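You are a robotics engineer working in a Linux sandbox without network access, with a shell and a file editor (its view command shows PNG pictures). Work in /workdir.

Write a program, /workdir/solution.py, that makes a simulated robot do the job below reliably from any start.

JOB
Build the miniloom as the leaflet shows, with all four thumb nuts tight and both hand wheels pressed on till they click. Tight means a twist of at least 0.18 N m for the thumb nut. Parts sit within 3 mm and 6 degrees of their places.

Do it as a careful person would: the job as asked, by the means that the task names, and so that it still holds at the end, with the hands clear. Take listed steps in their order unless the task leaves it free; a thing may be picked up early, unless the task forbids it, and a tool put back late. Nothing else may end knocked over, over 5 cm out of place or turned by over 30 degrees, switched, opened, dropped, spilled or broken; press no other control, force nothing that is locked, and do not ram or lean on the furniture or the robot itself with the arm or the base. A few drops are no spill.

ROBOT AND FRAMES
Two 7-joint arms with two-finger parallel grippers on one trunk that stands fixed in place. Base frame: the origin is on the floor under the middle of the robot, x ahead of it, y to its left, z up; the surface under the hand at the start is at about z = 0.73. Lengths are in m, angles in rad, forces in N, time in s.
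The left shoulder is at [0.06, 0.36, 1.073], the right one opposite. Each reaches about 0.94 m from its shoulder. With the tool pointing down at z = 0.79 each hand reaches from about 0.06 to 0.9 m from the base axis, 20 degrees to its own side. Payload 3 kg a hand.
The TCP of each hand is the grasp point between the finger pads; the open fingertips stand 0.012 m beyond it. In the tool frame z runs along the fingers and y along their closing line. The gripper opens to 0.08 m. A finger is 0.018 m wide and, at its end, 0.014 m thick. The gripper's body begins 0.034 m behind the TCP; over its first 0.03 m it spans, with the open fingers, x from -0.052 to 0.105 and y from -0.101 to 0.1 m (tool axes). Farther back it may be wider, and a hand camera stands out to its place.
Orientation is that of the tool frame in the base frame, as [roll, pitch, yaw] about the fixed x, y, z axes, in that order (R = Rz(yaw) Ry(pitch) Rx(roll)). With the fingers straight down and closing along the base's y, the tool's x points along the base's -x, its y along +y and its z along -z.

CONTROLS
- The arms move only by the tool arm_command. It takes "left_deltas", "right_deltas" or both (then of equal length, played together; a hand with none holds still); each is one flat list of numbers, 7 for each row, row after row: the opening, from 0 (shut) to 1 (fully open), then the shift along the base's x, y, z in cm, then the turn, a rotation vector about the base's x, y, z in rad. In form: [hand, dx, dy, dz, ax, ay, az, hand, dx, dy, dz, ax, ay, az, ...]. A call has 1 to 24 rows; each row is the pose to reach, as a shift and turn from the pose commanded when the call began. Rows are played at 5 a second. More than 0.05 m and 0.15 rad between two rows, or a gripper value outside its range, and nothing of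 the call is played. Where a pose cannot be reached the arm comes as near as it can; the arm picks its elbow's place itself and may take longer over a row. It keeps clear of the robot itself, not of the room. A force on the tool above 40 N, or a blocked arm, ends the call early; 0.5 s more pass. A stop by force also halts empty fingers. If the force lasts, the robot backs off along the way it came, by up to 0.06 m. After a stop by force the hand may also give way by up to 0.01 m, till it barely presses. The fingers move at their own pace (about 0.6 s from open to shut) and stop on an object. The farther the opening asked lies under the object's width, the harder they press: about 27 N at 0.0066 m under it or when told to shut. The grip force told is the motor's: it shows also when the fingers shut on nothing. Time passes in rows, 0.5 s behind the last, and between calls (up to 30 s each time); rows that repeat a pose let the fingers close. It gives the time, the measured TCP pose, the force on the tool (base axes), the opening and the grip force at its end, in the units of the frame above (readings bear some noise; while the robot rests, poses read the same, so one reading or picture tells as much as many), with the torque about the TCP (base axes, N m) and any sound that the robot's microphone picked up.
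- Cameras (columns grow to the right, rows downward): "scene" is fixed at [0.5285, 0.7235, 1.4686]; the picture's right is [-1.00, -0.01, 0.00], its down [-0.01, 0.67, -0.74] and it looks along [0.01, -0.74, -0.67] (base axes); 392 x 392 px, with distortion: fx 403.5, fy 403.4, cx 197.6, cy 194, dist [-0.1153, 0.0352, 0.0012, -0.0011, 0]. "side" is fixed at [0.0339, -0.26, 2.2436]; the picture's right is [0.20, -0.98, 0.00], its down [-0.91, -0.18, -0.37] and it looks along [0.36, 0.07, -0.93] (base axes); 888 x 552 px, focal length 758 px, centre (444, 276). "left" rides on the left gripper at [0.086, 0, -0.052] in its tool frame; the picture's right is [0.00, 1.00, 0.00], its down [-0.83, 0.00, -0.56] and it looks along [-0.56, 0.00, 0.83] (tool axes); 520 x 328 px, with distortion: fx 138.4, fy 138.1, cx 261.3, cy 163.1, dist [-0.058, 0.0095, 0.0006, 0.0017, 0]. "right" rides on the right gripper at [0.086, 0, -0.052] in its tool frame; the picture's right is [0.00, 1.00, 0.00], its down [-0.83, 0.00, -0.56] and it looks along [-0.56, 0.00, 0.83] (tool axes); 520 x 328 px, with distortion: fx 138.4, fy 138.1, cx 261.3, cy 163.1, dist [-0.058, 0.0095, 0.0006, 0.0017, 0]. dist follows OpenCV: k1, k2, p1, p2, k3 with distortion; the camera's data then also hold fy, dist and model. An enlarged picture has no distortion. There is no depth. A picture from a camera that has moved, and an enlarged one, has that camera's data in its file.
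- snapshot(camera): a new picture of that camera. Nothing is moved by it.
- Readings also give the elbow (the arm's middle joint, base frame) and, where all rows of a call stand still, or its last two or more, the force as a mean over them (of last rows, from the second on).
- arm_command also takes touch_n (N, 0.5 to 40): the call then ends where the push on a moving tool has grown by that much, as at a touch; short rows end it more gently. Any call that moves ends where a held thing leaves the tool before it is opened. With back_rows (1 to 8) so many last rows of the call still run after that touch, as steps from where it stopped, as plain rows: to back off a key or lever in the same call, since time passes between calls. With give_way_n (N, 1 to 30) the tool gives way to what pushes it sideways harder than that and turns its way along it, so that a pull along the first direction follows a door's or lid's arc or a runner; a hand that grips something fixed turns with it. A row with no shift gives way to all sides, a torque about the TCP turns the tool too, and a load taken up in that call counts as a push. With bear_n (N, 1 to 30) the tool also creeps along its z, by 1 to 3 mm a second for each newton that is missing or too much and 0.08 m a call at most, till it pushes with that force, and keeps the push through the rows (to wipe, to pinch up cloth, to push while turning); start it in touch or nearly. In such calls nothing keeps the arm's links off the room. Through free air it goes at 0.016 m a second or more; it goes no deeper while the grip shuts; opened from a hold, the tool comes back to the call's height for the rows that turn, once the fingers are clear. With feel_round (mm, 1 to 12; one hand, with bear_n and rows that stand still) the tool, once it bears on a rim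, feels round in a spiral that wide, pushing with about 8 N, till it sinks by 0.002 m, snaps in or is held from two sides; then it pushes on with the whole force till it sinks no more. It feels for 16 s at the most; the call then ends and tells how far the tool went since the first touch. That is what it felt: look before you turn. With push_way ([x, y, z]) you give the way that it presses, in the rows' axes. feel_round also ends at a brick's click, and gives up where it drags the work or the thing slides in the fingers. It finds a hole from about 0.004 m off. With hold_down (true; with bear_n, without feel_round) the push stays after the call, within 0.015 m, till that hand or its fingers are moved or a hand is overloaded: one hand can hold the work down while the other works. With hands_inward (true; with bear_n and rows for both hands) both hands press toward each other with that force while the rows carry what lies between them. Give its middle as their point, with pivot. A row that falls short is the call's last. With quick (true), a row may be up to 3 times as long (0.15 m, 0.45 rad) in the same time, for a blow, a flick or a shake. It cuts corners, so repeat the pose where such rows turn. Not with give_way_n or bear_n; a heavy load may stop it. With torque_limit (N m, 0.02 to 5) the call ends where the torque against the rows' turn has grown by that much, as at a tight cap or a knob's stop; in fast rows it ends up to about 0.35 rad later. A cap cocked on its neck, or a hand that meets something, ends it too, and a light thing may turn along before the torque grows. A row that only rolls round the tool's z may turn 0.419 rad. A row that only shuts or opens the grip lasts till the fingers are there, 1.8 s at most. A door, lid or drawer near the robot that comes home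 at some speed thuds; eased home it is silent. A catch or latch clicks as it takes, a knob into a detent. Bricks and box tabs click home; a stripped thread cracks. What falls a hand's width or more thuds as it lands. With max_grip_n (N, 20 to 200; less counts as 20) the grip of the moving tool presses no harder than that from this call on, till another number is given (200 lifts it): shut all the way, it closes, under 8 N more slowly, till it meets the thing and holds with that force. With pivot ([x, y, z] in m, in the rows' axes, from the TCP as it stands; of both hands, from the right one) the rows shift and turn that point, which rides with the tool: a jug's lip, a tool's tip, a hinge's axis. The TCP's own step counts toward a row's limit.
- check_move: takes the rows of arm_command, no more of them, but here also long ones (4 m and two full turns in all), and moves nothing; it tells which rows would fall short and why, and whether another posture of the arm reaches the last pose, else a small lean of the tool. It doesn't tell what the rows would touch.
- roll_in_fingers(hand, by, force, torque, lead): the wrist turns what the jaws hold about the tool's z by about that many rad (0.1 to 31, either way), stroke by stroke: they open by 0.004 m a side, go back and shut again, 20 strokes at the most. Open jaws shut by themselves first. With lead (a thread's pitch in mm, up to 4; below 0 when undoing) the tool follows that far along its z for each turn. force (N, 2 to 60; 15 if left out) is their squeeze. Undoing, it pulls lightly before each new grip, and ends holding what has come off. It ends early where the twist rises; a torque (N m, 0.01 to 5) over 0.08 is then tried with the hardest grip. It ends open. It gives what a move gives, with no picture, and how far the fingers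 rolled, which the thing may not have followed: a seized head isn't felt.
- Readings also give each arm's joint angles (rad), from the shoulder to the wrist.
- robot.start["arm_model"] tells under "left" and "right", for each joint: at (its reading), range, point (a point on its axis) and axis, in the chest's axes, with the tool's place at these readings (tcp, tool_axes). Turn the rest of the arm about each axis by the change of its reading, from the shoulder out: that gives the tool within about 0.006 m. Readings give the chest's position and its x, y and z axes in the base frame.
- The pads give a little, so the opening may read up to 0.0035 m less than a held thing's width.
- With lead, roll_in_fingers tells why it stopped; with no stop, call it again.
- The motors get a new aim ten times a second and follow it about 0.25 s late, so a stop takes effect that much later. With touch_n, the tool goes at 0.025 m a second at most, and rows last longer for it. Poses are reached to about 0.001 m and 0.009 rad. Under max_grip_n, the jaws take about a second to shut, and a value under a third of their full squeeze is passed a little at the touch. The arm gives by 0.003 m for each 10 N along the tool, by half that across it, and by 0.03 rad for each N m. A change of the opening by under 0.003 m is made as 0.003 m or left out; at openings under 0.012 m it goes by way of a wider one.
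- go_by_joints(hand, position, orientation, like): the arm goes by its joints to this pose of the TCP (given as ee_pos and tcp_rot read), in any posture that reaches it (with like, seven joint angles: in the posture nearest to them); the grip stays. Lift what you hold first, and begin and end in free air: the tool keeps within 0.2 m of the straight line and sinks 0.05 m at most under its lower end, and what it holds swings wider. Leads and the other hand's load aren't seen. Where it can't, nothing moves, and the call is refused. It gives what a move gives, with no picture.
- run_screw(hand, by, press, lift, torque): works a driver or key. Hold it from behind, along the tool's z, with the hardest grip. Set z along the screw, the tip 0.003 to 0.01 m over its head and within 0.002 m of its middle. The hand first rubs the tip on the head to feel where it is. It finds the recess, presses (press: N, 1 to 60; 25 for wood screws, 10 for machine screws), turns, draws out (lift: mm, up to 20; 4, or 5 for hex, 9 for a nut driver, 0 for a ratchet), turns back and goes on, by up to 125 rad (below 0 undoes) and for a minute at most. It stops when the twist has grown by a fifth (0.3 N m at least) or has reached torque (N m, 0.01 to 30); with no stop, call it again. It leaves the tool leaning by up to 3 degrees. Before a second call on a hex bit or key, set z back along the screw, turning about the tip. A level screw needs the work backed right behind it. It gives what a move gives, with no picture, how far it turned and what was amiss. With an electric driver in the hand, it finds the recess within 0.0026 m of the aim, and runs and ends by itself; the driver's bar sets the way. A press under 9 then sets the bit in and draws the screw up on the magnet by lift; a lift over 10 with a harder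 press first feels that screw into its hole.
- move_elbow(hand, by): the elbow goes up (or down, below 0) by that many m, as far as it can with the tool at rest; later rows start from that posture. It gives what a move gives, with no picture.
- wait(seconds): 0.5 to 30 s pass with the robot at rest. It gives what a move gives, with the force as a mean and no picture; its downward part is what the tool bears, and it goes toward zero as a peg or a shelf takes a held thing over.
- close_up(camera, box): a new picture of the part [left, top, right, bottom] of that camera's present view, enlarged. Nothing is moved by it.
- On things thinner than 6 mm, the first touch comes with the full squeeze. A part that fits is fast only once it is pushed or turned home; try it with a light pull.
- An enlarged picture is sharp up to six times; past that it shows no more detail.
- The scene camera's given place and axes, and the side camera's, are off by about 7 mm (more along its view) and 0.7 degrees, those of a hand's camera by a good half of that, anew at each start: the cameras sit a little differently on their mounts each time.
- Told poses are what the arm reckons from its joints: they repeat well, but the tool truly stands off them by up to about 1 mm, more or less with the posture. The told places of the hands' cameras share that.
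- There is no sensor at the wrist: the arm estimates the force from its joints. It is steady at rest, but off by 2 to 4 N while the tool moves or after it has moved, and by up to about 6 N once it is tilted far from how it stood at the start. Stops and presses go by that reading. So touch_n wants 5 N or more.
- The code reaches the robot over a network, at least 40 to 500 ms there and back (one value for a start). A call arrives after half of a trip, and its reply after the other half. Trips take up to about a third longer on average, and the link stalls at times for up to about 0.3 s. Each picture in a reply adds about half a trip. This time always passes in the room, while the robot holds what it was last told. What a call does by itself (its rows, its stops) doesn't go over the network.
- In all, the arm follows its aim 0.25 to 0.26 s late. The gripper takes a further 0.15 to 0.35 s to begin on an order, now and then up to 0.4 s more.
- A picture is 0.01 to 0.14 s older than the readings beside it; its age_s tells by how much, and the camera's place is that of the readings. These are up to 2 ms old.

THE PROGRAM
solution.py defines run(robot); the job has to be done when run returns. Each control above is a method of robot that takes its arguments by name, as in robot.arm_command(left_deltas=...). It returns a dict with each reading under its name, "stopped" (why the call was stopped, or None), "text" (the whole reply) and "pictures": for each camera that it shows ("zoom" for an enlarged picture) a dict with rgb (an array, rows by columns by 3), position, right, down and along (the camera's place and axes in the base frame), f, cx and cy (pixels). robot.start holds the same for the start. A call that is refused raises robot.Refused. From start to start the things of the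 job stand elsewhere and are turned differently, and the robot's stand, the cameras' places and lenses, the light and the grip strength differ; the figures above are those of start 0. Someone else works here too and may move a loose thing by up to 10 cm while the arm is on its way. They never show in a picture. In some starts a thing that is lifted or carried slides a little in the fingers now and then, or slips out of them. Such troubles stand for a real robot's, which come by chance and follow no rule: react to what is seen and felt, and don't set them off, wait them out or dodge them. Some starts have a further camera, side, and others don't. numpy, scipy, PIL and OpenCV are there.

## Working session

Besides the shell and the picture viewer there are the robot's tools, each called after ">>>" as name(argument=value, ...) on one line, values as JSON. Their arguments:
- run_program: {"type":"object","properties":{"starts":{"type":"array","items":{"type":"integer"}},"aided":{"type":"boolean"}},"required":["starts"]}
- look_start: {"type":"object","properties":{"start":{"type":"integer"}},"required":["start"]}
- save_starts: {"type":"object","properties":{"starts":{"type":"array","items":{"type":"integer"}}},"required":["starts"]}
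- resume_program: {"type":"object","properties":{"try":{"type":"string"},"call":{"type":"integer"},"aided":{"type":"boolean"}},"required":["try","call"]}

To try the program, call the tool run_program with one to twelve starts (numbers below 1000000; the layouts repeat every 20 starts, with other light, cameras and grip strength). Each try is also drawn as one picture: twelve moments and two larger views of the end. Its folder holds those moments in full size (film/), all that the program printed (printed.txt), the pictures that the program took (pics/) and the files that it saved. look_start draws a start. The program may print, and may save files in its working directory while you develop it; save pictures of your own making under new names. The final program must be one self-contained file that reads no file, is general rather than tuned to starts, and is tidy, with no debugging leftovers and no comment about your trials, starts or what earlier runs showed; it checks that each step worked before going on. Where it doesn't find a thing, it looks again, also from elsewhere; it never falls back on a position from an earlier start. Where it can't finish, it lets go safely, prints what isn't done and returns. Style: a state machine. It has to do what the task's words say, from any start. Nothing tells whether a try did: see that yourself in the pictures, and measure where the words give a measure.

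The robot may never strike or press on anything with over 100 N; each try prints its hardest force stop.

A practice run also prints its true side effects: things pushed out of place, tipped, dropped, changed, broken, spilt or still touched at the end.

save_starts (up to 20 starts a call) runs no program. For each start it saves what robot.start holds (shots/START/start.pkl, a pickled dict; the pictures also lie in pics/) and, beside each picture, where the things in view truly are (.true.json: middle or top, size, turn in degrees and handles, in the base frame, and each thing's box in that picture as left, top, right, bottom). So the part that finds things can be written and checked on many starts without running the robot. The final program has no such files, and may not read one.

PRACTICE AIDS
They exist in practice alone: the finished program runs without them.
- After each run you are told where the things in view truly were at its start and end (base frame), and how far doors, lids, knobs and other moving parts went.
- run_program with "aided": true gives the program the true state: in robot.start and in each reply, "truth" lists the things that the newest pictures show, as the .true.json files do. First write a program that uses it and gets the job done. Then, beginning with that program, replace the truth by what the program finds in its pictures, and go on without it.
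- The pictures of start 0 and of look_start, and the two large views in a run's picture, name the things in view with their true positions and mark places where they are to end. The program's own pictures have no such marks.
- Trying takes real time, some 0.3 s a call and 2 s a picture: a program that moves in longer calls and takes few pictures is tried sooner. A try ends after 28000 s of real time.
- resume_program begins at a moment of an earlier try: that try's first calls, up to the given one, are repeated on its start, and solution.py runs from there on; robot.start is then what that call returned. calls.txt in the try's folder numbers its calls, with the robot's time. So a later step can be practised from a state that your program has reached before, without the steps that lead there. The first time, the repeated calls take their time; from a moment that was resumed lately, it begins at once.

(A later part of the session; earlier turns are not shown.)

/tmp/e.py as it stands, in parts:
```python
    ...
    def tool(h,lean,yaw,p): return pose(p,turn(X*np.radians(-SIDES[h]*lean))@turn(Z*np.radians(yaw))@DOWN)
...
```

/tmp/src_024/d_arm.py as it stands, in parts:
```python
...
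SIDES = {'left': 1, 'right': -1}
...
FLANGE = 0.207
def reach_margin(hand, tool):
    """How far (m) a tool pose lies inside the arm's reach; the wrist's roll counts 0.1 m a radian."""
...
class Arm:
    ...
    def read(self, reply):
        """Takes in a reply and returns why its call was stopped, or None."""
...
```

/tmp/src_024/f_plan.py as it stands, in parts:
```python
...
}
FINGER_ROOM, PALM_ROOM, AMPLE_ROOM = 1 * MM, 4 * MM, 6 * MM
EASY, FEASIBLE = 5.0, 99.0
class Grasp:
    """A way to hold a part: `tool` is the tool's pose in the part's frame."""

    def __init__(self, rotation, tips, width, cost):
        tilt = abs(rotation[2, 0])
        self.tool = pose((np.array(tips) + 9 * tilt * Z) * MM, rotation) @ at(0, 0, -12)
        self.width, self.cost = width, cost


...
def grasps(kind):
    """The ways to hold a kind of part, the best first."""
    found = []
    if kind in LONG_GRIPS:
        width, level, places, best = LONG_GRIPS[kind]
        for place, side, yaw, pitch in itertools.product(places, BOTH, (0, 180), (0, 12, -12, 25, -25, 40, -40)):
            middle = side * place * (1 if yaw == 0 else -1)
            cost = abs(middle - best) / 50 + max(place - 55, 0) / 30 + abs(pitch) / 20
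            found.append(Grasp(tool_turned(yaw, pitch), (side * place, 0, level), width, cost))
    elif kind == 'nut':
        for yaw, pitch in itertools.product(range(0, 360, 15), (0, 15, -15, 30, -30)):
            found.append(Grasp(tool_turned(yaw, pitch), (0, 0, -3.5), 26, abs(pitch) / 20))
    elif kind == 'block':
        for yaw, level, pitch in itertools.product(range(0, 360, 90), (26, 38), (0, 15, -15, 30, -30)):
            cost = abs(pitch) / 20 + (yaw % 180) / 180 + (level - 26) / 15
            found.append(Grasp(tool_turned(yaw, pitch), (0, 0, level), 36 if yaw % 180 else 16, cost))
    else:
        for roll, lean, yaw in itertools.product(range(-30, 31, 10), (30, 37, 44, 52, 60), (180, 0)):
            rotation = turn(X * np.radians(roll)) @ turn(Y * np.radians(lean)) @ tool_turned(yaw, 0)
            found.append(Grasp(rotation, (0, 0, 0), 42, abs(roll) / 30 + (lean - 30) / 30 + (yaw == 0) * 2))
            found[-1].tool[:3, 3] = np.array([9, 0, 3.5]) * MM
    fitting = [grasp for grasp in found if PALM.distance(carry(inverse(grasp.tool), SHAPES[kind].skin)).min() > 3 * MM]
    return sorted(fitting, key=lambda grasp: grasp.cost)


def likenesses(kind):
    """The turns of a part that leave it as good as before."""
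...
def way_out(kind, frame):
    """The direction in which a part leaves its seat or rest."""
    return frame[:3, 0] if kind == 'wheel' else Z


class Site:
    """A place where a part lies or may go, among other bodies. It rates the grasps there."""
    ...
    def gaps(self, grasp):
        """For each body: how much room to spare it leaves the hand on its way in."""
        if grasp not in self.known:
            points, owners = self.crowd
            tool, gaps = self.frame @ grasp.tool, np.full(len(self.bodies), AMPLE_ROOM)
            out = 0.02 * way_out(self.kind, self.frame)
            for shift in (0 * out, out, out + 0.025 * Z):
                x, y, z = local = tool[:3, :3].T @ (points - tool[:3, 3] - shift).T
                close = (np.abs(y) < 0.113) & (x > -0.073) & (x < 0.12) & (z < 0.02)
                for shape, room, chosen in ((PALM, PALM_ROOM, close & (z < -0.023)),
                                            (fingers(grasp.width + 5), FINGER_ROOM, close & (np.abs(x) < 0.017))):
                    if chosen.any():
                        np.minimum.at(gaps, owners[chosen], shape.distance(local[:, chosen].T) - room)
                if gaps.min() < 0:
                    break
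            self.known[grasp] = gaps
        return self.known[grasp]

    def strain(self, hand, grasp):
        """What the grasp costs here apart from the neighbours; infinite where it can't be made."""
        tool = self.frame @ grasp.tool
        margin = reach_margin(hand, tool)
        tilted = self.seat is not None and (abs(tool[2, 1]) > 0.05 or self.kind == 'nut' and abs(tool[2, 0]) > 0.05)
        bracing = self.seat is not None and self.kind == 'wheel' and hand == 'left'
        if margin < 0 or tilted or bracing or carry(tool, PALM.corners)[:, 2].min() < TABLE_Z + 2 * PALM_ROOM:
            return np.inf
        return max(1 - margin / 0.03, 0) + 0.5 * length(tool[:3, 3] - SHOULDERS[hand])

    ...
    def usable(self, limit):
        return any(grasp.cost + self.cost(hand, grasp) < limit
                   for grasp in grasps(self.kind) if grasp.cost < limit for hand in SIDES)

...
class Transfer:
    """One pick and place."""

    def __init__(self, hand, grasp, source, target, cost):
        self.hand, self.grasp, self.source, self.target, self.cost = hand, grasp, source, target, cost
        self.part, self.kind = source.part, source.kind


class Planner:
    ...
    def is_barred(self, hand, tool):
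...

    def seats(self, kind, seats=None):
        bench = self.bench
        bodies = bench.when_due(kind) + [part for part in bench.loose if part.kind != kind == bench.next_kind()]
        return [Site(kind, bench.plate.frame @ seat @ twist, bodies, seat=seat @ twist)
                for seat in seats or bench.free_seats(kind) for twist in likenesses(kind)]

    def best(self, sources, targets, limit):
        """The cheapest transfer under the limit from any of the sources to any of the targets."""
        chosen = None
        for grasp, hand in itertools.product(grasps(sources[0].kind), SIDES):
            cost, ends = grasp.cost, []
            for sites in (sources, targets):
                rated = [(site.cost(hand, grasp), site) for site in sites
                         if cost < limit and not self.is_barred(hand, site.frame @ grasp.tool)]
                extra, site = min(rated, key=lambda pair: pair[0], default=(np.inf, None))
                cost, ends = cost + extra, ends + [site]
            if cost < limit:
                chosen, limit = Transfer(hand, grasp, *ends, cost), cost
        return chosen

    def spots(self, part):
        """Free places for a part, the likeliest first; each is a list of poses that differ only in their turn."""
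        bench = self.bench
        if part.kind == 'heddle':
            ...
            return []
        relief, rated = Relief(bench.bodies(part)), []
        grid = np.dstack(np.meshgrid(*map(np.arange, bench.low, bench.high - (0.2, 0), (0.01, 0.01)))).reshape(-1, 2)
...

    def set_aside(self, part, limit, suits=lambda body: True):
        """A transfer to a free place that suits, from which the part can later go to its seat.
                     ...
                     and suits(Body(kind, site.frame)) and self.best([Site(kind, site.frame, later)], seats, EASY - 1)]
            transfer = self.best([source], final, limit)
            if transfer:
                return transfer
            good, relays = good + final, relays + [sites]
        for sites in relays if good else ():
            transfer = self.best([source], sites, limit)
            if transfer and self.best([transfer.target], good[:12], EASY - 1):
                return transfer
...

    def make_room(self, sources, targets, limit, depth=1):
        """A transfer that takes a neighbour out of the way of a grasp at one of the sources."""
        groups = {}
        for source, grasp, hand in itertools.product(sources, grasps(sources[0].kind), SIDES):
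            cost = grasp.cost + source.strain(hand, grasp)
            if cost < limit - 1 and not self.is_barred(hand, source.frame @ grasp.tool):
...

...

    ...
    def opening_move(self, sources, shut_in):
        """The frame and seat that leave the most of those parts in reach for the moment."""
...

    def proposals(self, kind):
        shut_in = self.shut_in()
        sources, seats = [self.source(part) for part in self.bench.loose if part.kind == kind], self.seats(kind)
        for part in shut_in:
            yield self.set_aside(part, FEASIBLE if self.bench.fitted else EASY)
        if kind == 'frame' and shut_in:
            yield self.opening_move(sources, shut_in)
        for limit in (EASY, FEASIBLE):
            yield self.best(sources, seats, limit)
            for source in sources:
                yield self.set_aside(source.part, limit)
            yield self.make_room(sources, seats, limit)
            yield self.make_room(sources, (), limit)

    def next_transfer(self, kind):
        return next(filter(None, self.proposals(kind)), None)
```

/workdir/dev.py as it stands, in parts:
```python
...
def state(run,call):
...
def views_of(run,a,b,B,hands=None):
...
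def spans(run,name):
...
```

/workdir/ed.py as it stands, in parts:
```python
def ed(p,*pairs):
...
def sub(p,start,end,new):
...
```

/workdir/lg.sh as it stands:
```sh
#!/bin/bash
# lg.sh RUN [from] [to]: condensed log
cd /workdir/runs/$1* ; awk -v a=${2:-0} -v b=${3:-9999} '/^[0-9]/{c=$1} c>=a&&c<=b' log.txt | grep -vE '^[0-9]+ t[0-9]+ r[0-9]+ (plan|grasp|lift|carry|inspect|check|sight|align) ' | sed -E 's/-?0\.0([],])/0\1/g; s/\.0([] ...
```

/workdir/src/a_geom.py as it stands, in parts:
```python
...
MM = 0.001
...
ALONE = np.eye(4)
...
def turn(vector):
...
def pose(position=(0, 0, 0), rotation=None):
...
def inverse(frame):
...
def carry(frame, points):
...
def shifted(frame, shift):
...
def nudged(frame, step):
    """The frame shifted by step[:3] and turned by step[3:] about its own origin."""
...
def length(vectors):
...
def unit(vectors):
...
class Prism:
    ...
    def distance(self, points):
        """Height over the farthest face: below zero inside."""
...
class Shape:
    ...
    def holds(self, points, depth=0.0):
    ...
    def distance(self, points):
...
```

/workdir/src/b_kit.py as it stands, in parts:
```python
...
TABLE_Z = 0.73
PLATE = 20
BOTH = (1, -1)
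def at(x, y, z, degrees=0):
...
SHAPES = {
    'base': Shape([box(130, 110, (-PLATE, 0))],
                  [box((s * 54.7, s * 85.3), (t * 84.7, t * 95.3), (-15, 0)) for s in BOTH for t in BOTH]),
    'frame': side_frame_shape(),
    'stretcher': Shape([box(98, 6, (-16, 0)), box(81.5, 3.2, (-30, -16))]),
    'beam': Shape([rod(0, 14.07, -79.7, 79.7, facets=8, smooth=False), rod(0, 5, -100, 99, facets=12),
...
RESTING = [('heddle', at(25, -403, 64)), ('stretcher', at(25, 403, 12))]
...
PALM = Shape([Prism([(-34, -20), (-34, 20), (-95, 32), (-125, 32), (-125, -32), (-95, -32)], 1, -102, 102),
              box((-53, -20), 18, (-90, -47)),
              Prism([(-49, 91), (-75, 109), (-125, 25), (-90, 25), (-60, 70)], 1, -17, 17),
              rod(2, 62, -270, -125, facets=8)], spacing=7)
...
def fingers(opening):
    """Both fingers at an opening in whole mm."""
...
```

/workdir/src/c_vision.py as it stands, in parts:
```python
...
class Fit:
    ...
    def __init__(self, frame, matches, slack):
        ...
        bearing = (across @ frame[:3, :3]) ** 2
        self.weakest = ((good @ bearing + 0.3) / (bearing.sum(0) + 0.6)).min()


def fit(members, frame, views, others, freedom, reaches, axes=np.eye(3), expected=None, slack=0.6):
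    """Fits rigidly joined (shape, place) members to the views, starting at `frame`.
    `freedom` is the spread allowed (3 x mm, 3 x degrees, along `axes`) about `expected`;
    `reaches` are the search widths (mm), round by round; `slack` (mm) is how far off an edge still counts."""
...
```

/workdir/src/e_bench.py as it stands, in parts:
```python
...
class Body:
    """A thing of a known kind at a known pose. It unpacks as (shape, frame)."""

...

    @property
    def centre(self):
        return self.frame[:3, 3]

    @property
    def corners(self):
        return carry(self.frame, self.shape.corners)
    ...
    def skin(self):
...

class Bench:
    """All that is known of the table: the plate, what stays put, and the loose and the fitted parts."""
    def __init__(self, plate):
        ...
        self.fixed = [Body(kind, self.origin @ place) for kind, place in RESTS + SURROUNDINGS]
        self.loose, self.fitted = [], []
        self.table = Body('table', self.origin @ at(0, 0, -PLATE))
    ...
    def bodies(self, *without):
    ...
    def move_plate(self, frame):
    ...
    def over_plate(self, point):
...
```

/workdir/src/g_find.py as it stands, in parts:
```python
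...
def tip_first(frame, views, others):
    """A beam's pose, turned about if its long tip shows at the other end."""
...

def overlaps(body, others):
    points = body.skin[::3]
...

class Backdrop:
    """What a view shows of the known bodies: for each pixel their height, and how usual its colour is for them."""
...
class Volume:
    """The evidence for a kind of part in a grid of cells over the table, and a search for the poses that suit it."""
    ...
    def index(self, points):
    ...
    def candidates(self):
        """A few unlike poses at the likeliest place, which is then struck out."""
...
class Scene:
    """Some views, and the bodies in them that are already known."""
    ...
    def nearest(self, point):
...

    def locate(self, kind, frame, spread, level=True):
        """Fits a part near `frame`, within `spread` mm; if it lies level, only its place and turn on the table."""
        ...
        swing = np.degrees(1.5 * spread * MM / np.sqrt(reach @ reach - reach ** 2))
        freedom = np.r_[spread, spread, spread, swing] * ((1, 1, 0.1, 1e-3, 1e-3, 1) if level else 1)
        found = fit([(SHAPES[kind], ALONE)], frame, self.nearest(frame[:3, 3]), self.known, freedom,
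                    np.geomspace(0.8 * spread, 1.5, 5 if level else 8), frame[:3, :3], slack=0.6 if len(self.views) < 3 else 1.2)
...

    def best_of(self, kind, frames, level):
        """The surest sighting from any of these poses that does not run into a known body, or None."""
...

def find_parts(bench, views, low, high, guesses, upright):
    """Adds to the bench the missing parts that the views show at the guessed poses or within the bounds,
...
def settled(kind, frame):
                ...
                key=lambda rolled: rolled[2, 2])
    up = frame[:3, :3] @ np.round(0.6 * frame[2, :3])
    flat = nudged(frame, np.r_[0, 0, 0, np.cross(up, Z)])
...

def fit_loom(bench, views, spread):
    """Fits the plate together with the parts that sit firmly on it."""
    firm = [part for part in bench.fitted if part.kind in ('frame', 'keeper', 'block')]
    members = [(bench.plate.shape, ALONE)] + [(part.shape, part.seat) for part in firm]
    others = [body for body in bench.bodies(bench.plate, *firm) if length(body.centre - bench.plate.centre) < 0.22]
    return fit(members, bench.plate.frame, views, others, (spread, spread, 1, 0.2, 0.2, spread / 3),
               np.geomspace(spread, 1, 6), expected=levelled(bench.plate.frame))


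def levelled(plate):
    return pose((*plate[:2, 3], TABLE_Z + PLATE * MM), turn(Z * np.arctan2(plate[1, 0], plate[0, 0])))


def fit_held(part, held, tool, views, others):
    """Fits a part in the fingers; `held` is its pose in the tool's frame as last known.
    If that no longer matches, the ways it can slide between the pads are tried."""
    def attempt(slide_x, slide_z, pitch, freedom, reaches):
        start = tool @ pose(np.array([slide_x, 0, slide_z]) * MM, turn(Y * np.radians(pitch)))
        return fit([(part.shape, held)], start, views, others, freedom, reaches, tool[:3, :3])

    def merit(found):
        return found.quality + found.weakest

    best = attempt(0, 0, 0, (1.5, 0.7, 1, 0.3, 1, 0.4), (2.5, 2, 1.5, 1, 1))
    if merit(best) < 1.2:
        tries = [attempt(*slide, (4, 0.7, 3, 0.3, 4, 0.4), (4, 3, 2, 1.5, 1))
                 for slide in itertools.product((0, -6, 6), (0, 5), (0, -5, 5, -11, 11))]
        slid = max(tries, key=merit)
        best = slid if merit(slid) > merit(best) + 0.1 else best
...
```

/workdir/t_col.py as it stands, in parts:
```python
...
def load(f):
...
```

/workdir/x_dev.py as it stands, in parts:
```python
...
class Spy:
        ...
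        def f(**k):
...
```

View /workdir/pics/a.jpg

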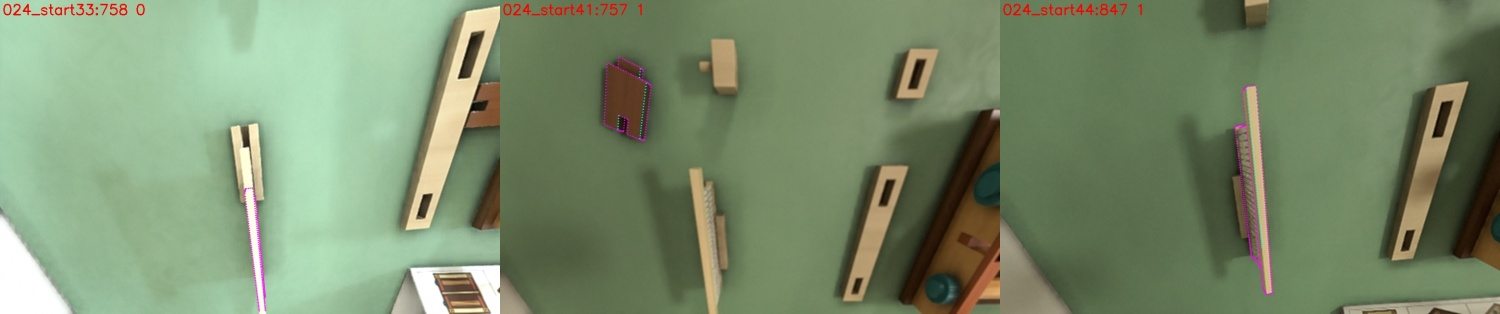

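```bash
cd /workdir; W=125 ./lg.sh 024_start33 704 731 | grep -v loom | head -22
```

```text
   locate wheel 0.29 [0.4 1.1 0 0 0 70.3]
707 t1476 r2891 approach == right block mid 7 pitch -15 cost 1.8 from [-172 -87 -11] to [-2 -86 75] 
   locate block 0.92 [1.2 -0.2 -0.4 0 0 37.8]
   held [0.71 0.62] 98 [-0.1 -0.2 0.8 0.1 101.5 0.1]
   held [0.74 0.61] 84 [0.7 -0.2 -0.2 1 0.2 -1.2]
725 t1510 r2926 insert short 14.0 err [1 -0.2 0 -0.8 -0.3 1] F [-1.3 0.6 0.6] w 36.0 q [0.3 0.3 0.1 2.3 0.6 0.5 -1.7]
   stop: stopped in row 6 (right hand): touch
      at [0.2 0.3 8.7]
   stop: stopped in row 3 (right hand): it sank and bears again or is held from two sides; the commanded pose is now t
   feel: the right tool went since the first touch: [-0.0024 -0.0042 -0.0094] | stopped in row 3 (right hand): it sank and be
      at [-2.5 -3.9 -0.6]
728 t1524 r2971 release short -0.6 err [-2.5 -3.9 0 -7.8 3.6 2.4] F [0.2 -0.2 -0.2] w 36.0
   heard: heard: thud
   locate block 0.16 [-0.5 0.1 0 0 0 -5]
731 t1529 r2977 approach == left block mid 15 pitch -30 cost 2.6 from [-83 144 -11] to [-1 97 76] 
```

```bash
cd /workdir && python3 - <<'E'
from ed import *
F='src/f_plan.py'
ed(F,"FINGER_ROOM, PALM_ROOM, AMPLE_ROOM =","""# Ways to pinch a part that has fallen over: closing direction, width, depth of the fingertips, and places (mm).
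PINCHES = {
    'frame': [(Z, 66, 6.5, [(s * x, 0, 33) for s in BOTH for x in (20, 43)])],
    'stretcher': [(way, width, 4.5, [(s * x, 0, z) for s in BOTH for x in (30, 50, 70)])
                  for way, width, z in ((Z, 30, -15), (Y, 12, -8))],
    'keeper': [(Z, 10, 6, [(s * x, 0, 0) for s in BOTH for x in (30, 55, 80, 115)])],
    'rail': [(Z, 12, 6, [(s * x, 0, 0) for s in BOTH for x in (30, 52, 74)])],
    'nut': [(turn(Z * np.radians(yaw)) @ X, 26, 2.5, [(0, 0, 2)]) for yaw in range(0, 180, 15)],
    'wheel': [(Z, 42, 4, [(0, 0, 0)])],
    'block': [(way, width, 6, [(0, 0, z) for z in (8, 16)]) for way, width in ((X, 36), (Y, 16))],
    'heddle': [(Z, 18, 2.7, [(s * 94, 0, -9) for s in BOTH])],
}
MEETING = np.array([0.45, 0, 1.08])
FINGER_ROOM, PALM_ROOM, AMPLE_ROOM =""",
"""    def __init__(self, rotation, tips, width, cost):
        tilt = abs(rotation[2, 0])
        self.tool = pose((np.array(tips) + 9 * tilt * Z) * MM, rotation) @ at(0, 0, -12)""",
"""    def __init__(self, rotation, tips, width, cost, up=Z):
        self.tool = pose((np.array(tips) + 9 * abs(rotation[:, 0] @ up) * up) * MM, rotation) @ at(0, 0, -12)""",
"(26, 38), (0, 15, -15, 30, -30))","(26, 38), (0, 15, -15, 30, -30, 45, -45))",
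"""    fitting = [grasp for grasp in found if PALM.distance(carry(inverse(grasp.tool), SHAPES[kind].skin)).min() > 3 * MM]
    return sorted(fitting, key=lambda grasp: grasp.cost)
""","""    return clear_of_palm(kind, found)


@functools.lru_cache(maxsize=None)
def pinches(kind):
    \"\"\"The ways to take a part from the side or from below, in order to hand it over.\"\"\"
    found = []
    for closing, width, depth, places in PINCHES.get(kind, ()):
        for place, side, lean, sense in itertools.product(places, range(4), (0, 18, -18, 36, -36), BOTH):
            up = turn(closing * side * np.pi / 2) @ (Y if closing[2] else Z)
            along = turn(closing * np.radians(lean)) @ -up
            rotation = np.c_[np.cross(sense * closing, along), sense * closing, along]
            found.append(Grasp(rotation, place - depth * up, width, EASY + abs(lean) / 20 + abs(place[0]) / 50, up))
    return clear_of_palm(kind, found)


def clear_of_palm(kind, found):
    fitting = [grasp for grasp in found if PALM.distance(carry(inverse(grasp.tool), SHAPES[kind].skin)).min() > 3 * MM]
    return sorted(fitting, key=lambda grasp: grasp.cost)


@functools.lru_cache(maxsize=None)
def can_share(first, second):
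    \"\"\"Whether two hands can hold a part at once with these grasps, and each can draw back.\"\"\"
    for back, (own, other) in itertools.product((0, 15, 35, 60), ((first, second), (second, first))):
        points = carry(at(0, 0, back) @ inverse(own.tool) @ other.tool, np.vstack([PALM.skin, fingers(other.width).skin]))
        if PALM.distance(points).min() < PALM_ROOM or fingers(own.width + 12).distance(points).min() < 2 * MM:
            return False
    return True


def meeting(holds):
    \"\"\"The part's pose in the air at which the hands best reach it with their grasps, or None.\"\"\"
    left, right = holds['left'].tool, holds['right'].tool
    across = Rotation.align_vectors([Y], [unit(carry(left, -FLANGE * Z) - carry(right, -FLANGE * Z))])[0].as_matrix()
    rated = []
    for spin in np.radians(range(0, 360, 15)):
        frame = pose(MEETING, turn(Y * spin) @ across) @ pose(-(left[:3, 3] + right[:3, 3]) / 2)
        tools = {hand: frame @ grasp.tool for hand, grasp in holds.items()}
        margin = min(reach_margin(hand, tool @ at(0, 0, back)) for hand, tool in tools.items() for back in (0, -130))
        if margin > 0.01 and all(tool[2, 2] < 0.2 and tool[0, 2] > -0.4 for tool in tools.values()):
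            rated.append((min(margin, 0.06) - 0.01 * sum(tool[2, 2] for tool in tools.values()), frame))
    return max(rated, key=lambda pair: pair[0], default=(0, None))[1]
""",
"""    return frame[:3, 0] if kind == 'wheel' else Z
""","""    return frame[:3, 0] if kind == 'wheel' and abs(frame[2, 0]) < 0.2 and frame[2, 3] > TABLE_Z + 0.026 else Z


def way_in(tool):
    \"\"\"The most nearly upward direction in which the fingers slide along what is between them.\"\"\"
    return unit(Z - tool[2, 1] * tool[:3, 1])
""",
"for shift in (0 * out, out, out + 0.025 * Z):","for shift in (0 * out, out, out + 0.025 * way_in(tool)):",
"""        if margin < 0 or tilted or bracing or carry(tool, PALM.corners)[:, 2].min() < TABLE_Z + 2 * PALM_ROOM:
            return np.inf
""","""        if margin < 0 or tilted or bracing or carry(tool, PALM.corners)[:, 2].min() < TABLE_Z + 2 * PALM_ROOM \\
                or carry(tool, fingers(grasp.width + 5).corners)[:, 2].min() < TABLE_Z + 0.5 * MM:
            return np.inf
""",
"""                   for grasp in grasps(self.kind) if grasp.cost""","""                   for grasp in grasps(self.kind) + pinches(self.kind) if grasp.cost""",
'''    """One pick and place."""

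    def __init__(self, hand, grasp, source, target, cost):''','''    """One pick and place. With a `sequel`, the place is in the air, where the other hand takes over."""

    def __init__(self, hand, grasp, source, target, cost, sequel=None):''',
"self.part, self.kind = source.part, source.kind","self.part, self.kind, self.sequel = source.part, source.kind, sequel",
"""    def seats(self, kind""","""    def sources(self, part):
        \"\"\"A wheel that lies flat may be taken as if turned any way round.\"\"\"
        rolls = range(0, 360, 20) if part.kind == 'wheel' and not part.upright else (0,)
        return [Site(part.kind, part.frame @ pose(rotation=turn(X * np.radians(roll))), self.bench.bodies(part), part)
                for roll in rolls]

    def seats(self, kind""",
"itertools.product(sources, grasps(sources[0].kind), SIDES):\n            cost = grasp.cost + source.strain","itertools.product(sources, grasps(sources[0].kind) + pinches(sources[0].kind), SIDES):\n            cost = grasp.cost + source.strain")
sub(F,"    def best(self","        relief, rated","""    def cheapest(self, sites, hand, grasp):
        rated = [(site.cost(hand, grasp), site) for site in sites if not self.is_barred(hand, site.frame @ grasp.tool)]
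        return min(rated, key=lambda pair: pair[0], default=(np.inf, None))

    def best(self, sources, targets, limit):
        \"\"\"The cheapest transfer by one hand, under the limit, from any of the sources to any of the targets.\"\"\"
        chosen = None
        for grasp, hand in itertools.product(grasps(sources[0].kind), SIDES):
            cost, ends = grasp.cost, []
            for sites in (sources, targets):
                extra, site = self.cheapest(sites if cost < limit else (), hand, grasp)
                cost, ends = cost + extra, ends + [site]
            if cost < limit:
                chosen, limit = Transfer(hand, grasp, *ends, cost), cost
        return chosen

    def by_both_hands(self, sources, targets):
        \"\"\"A transfer in which one hand takes the part as it lies and the other puts it in its place.\"\"\"
        def options(sites, holds):
            rated = [(*self.cheapest(sites, hand, grasp), hand, grasp) for grasp in holds for hand in SIDES]
            return [(cost + grasp.cost, site, hand, grasp) for cost, site, hand, grasp in rated if cost < np.inf]

        kind = sources[0].kind
        picks = options(sources, grasps(kind) + pinches(kind))
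        pairs = itertools.product(picks, options(targets, grasps(kind)) if picks else ())
        for (cost, source, giver, first), (more, target, taker, second) in sorted(pairs, key=lambda pair: pair[0][0] + pair[1][0]):
            frame = meeting({giver: first, taker: second}) if giver != taker and can_share(first, second) else None
            if frame is not None and not self.is_barred(giver, frame @ first.tool):
                air = Site(kind, frame, [], source.part)
                return Transfer(giver, first, source, air, cost + more, Transfer(taker, second, air, target, more))
        return None

    def refuge(self, job):
        \"\"\"A place to put down the part that the job has in hand, or None.\"\"\"
        frames = [[job.source.frame]] if job.source.bodies else []
        frames += [[frame @ twist for twist in likenesses(kind)] for kind, frame in self.bench.rests
                   if kind == job.kind and not overlaps(Body(kind, frame), self.bench.bodies(job.part))]
        for alike in frames + (self.spots(job.part) if job.kind != 'heddle' else []):
            cost, site = self.cheapest([Site(job.kind, frame, self.bench.bodies(job.part)) for frame in alike], job.hand, job.grasp)
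            if cost < np.inf:
                return site
        return None

    def spots(self, part):
        \"\"\"Free places for a part, the likeliest first; each is a list of poses that differ only in their turn.\"\"\"
        bench = self.bench
        rest = next(frame for kind, frame in bench.rests if kind == 'heddle')
        if part.kind == 'heddle' and length((part.frame - rest)[1:3, 3]) < 5 * MM:
            along = part.frame[:3, 0] * np.sign(part.frame[0, 0]) * (1, 1, 0)
            slides = [rest[0, 3] + offset - part.centre[0] for offset in (0.035, -0.035, 0.08, -0.08)]
            return [[shifted(part.frame, along * slide)] for slide in slides if abs(slide) > 0.02]
        if part.kind in ('frame', 'wheel', 'heddle'):
            return []
""")
ed(F,"""            transfer = self.best([source], final, limit)
            if transfer:
                return transfer
            good, relays = good + final, relays + [sites]
""","""            transfer = self.best([source], final, limit)
            if transfer:
                return transfer
            good, relays = good + final, relays + [sites]
            if len(good) > 8 and not part.upright:
                return self.by_both_hands([source], good)
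""")
sub(F,"    def proposals","    def next_transfer",'''    def proposals(self, kind):
        """Transfers, or None where there is no such transfer, the most wanted first. Fallen parts go first."""
        due, seats = [part for part in self.bench.loose if part.kind == kind], self.seats(kind)
        for part in due:
            if not part.upright or self.bench.over_plate(part.centre):
                yield self.best(self.sources(part), seats, FEASIBLE) or self.by_both_hands(self.sources(part), seats)
        sources, shut_in = [source for part in due for source in self.sources(part)], self.shut_in()
        for part in shut_in:
            yield self.set_aside(part, FEASIBLE if self.bench.fitted or not part.upright else EASY)
        if kind == 'frame' and shut_in:
            yield self.opening_move(sources, shut_in)
        for limit in (EASY, FEASIBLE):
            yield self.best(sources, seats, limit)
            for part in due:
                yield self.set_aside(part, limit)
            yield self.make_room(sources, seats, limit)
            yield self.by_both_hands(sources, seats) if limit == FEASIBLE else None
            yield self.make_room(sources, (), limit)

''')
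G='src/g_find.py'
s=open(G).read(); i=s.index('def overlaps'); j=s.index('class Backdrop'); ov=s[i:j]; open(G,'w').write(s[:i]+s[j:])
ed('src/e_bench.py',"class Bench:",ov+"class Bench:","""    @property
    def corners""","""    @property
    def upright(self):
        return self.frame[2, 2] > 0.998

    @property
    def corners""","        self.loose, self.fitted = [], []","        self.rests = [(kind, self.origin @ place) for kind, place in RESTING]\n        self.loose, self.fitted = [], []")
sub(G,"    up = frame[:3, :3] @ np.round","def fit_loom","""    middle = pose(SHAPES[kind].skin.mean(0))
    face = np.argmax(np.abs(frame[2, :3]))
    tilt = Rotation.align_vectors([Z], [frame[:3, face] * np.sign(frame[2, face])])[0].as_rotvec()
    flat = nudged(frame @ middle, np.r_[0, 0, 0, tilt]) @ inverse(middle)
    corners = carry(flat, SHAPES[kind].corners)
    gap = corners[:, 2].min() - TABLE_Z
    if gap < 1.5 * MM and (length(tilt) < 0.3 or kind == 'beam'):
        return shifted(flat, -gap * Z)
    return flat if length(corners - carry(frame, SHAPES[kind].corners)).max() < 2 * MM else frame


""")
sub(G,"    def best_of","def find_parts",'''    def right_way_round(self, kind, sighting):
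        """The sighting, or a clearly surer one with the part turned over where it lies."""
        frame, shape = sighting.frame, SHAPES[kind]
        if kind == 'beam':
            return self.locate(kind, tip_first(frame, self.nearest(frame[:3, 3]), self.known), 4)
        middle, rivals = pose(shape.skin.mean(0)), []
        for rotation in (X / 2,) if kind in ('keeper', 'rail') else (X, Y, Z):
            turned = frame @ middle @ pose(rotation=turn(np.pi * rotation)) @ inverse(middle)
            rise = carry(frame, shape.corners)[:, 2].min() - carry(turned, shape.corners)[:, 2].min()
            rivals.append(self.locate(kind, shifted(turned, rise * Z), 5))
        rival = max(rivals, key=lambda other: other.sure)
        return rival if rival.sure > sighting.sure + 0.03 else sighting

    def best_of(self, kind, frames, upright):
        """The surest sighting from any of these poses that does not run into a known body, or None."""
        sightings = [self.locate(kind, frame, 7) for frame in frames]
        best = max((sighting for sighting in sightings if not overlaps(Body(kind, sighting.frame), self.known)),
                   key=lambda sighting: sighting.sure, default=None)
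        return self.right_way_round(kind, best) if best and (kind == 'beam' or not upright) else best


''')
ed(G,"frame, spread, level=True):","frame, spread):",
"""        freedom = np.r_[spread, spread, spread, swing] * ((1, 1, 0.1, 1e-3, 1e-3, 1) if level else 1)
""","""        up = np.abs(frame[2, :3])
        level = up.max() > 0.9999
        freedom = np.r_[spread, spread, spread, swing] * (np.r_[1 - 0.9 * up, up + 1e-3] if level else 1)
""")
sub(G,"def fit_loom","def levelled",'''def fit_loom(bench, views, spread):
    """Fits the plate together with the parts that sit firmly on it, from several starts if the first fits badly."""
    firm = [part for part in bench.fitted if part.kind in ('frame', 'keeper', 'block')]
    members = [(bench.plate.shape, ALONE)] + [(part.shape, part.seat) for part in firm]
    others = [body for body in bench.bodies(bench.plate, *firm) if length(body.centre - bench.plate.centre) < 0.22]

    def attempt(shift):
        start = shifted(bench.plate.frame, shift * MM)
        return fit(members, start, views, others, (spread, spread, 1, 0.2, 0.2, spread / 3),
                   np.geomspace(spread, 1, 6), expected=levelled(start))

    best = attempt(0 * X)
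    if best.merit < 1.2:
        rival = max((attempt(far * way) for far in (6, -6, 13, -13) for way in (X, Y)), key=lambda found: found.merit)
        best = rival if rival.merit > best.merit + 0.15 else best
    return best


def find_base(view, known):
    """The base plate as one view gives it, or None."""
    scene = Scene([view], Body('table', pose((0.47, 0.1, TABLE_Z))), known)
    sighting = scene.best_of('base', Volume('base', scene.backdrops, (0.2, -0.45), (0.9, 0.4), True).candidates(), True)
    if sighting is None or sighting.support < 0.4:
        return None
    return levelled(sighting.frame if sighting.frame[0, 0] > 0 else sighting.frame @ at(0, 0, 0, 180))


''')
sub(G,"    def attempt(slide_x",None,'''    def attempt(grip, slide, freedom, reaches):
        start = grip @ pose(np.array([slide[0], 0, slide[1]]) * MM, turn(Y * np.radians(slide[2])))
        return fit([(part.shape, held)], start, views, others, freedom, reaches, tool[:3, :3])

    best = attempt(tool, (0, 0, 0), (1.5, 0.7, 1, 0.3, 1, 0.4), (2.5, 2, 1.5, 1, 1))
    while best.merit < 1.5:
        slid = max((attempt(best.frame, slide, (4, 0.5, 3, 0.2, 4, 0.3), (4, 3, 2, 1.5, 1))
                    for slide in itertools.product((0, -6, 6), (0, -5, 7), (0, -5, 5, -11, 11))),
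                   key=lambda found: found.merit)
        if slid.merit < best.merit + 0.1:
            break
        best = slid
    best.frame = inverse(tool) @ best.frame @ held
    return best
''')
ed('src/c_vision.py',"(bearing.sum(0) + 0.6)).min()\n","(bearing.sum(0) + 0.6)).min()\n\n    @property\n    def merit(self):\n        return self.quality + self.weakest\n")
E
cat > /tmp/t.py <<'E'
from dev import *
from collections import defaultdict
S=defaultdict(list)
for s in sys.argv[1:]:
    r=f'024_start{s}'; V=views_of(r,0,9999,None)
    for nm in('check','inspect'):
        for a,b in spans(r,nm):
            B=state(r,a); p=B.job.part; bench=B.bench; v=[x for x in V if a<x.n<=b]; lm=9
            if p.seat is not None: L=fit_loom(bench,v,6); bench.move_plate(L.frame); lm=L.merit
            x=Scene(v,Body('table',bench.origin@at(0,0,-PLATE)),bench.bodies(p)).locate(p.kind,p.frame,3 if nm=='check' else 5)
            d=length(carry(x.frame,p.shape.corners*(1,0,0))-carry(p.frame,p.shape.corners*(1,0,0))).max()*1e3
            S[nm+('' if p.seat is not None else '-loose'),p.kind].append((x.sure,x.fit.quality,x.fit.weakest,x.support,d,lm,int(s),a))
pickle.dump(dict(S),open(f'/tmp/chk{sys.argv[1]}.pkl','wb'))
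E
./par.sh /tmp/t.py $(seq 33 44); python3 - <<'E'
import pickle,numpy as np
A,B=[pickle.load(open(f'/tmp/chk{s}.pkl','rb')) for s in(33,39)]
for k in sorted({*A,*B}):
    v=np.array(sorted(A.get(k,[])+B.get(k,[]))); f=lambda r:('%.2f(%.2f %.2f %.2f)d%.1f@%d:%d'%(*r[:5],*r[6:])).replace('0.','.')
    print(*k,len(v),'med %.2f'%np.median(v[:,0]),f(v[0]),f(v[1]) if len(v)>1 and v[1,0]<.62 else '','dmax',np.round(np.sort(v[:,4])[-2:],1),'loom %.2f'%v[:,5].min() if v[0,5]<9 else '')
E
```

```text
check beam 24 med 0.67 .55(.74 .34 .40)d.9@34:191 .57(.78 .25 .47)d1.4@35:191 dmax [2.  2.2] loom 1.64
check block 12 med 0.65 .11(.19 .17 -.13)d.4@33:730 .46(.78 .73 -.43)d1.3@33:752 dmax [0.9 1.3] loom 1.16
check frame 24 med 0.91 .87(.92 .90 .76)d.2@37:66  dmax [0.3 0.6] loom 1.50
check heddle 4 med 0.79 .71(.80 .43 .80)d1.2@42:771  dmax [1.2 3.3] loom 1.54
check keeper 24 med 0.90 .81(.90 .58 .87)d1.0@41:207  dmax [1.1 1.4] loom 1.42
check nut 44 med 0.81 .31(.54 .38 -.22)d.4@42:509 .35(.58 .52 -.28)d.6@37:530 dmax [2.  2.1] loom 1.18
check rail 24 med 0.93 .57(.54 .30 .89)d3.9@37:279  dmax [2.1 3.9] loom 1.23
check stretcher 12 med 0.87 .82(.89 .66 .84)d1.1@42:108  dmax [0.9 1.1] loom 1.43
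check wheel 19 med 0.79 .44(.40 .29 .67)d.9@38:695 .46(.41 .29 .71)d2.5@42:687 dmax [4.6 4.8] loom 1.22
check-loose beam 1 med 0.95 .95(.97 .92 .96)d1.2@41:170  dmax [1.2] 
check-loose block 2 med 0.90 .86(.96 .94 .58)d1.0@43:91  dmax [0.9 1. ] 
check-loose heddle 13 med 0.81 .62(.84 .05 .75)d1.6@44:198  dmax [2.4 2.7] 
check-loose keeper 1 med 0.96 .96(.99 .98 .89)d.8@44:109  dmax [0.8] 
check-loose nut 9 med 0.86 .79(.81 .72 .80)d1.4@38:534  dmax [1.4 1.4] 
check-loose rail 1 med 0.88 .88(.99 .94 .60)d1.3@38:83  dmax [1.3] 
inspect-loose beam 26 med 0.77 .66(.87 .33 .55)d1.1@33:116  dmax [2.3 3. ] 
inspect-loose block 15 med 0.90 -.00(.00 .00 -.01)d.0@38:701  dmax [2.  2.2] 
inspect-loose frame 24 med 0.82 .65(.82 .80 .17)d.4@34:99  dmax [1.8 1.9] 
inspect-loose heddle 21 med 0.94 .71(.92 .15 .84)d1.0@42:740  dmax [2.2 5.7] 
inspect-loose keeper 29 med 0.96 -.22(.04 .01 -.98)d4.3@37:213 -.02(.09 .03 -.30)d.6@43:235 dmax [2.2 4.3] 
inspect-loose nut 72 med 0.87 -.25(.00 .00 -.99)d.0@35:395 -.24(.01 .00 -.99)d1.7@41:469 dmax [3.9 4. ] 
inspect-loose rail 27 med 0.97 -.12(.22 .07 -.97)d6.2@41:242  dmax [2.2 6.2] 
inspect-loose stretcher 13 med 0.96 .74(.95 .16 .91)d1.6@44:138  dmax [3.1 3.2] 
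inspect-loose wheel 19 med 0.81 .55(.60 .46 .51)d2.8@41:702  dmax [2.8 3.4] 
```

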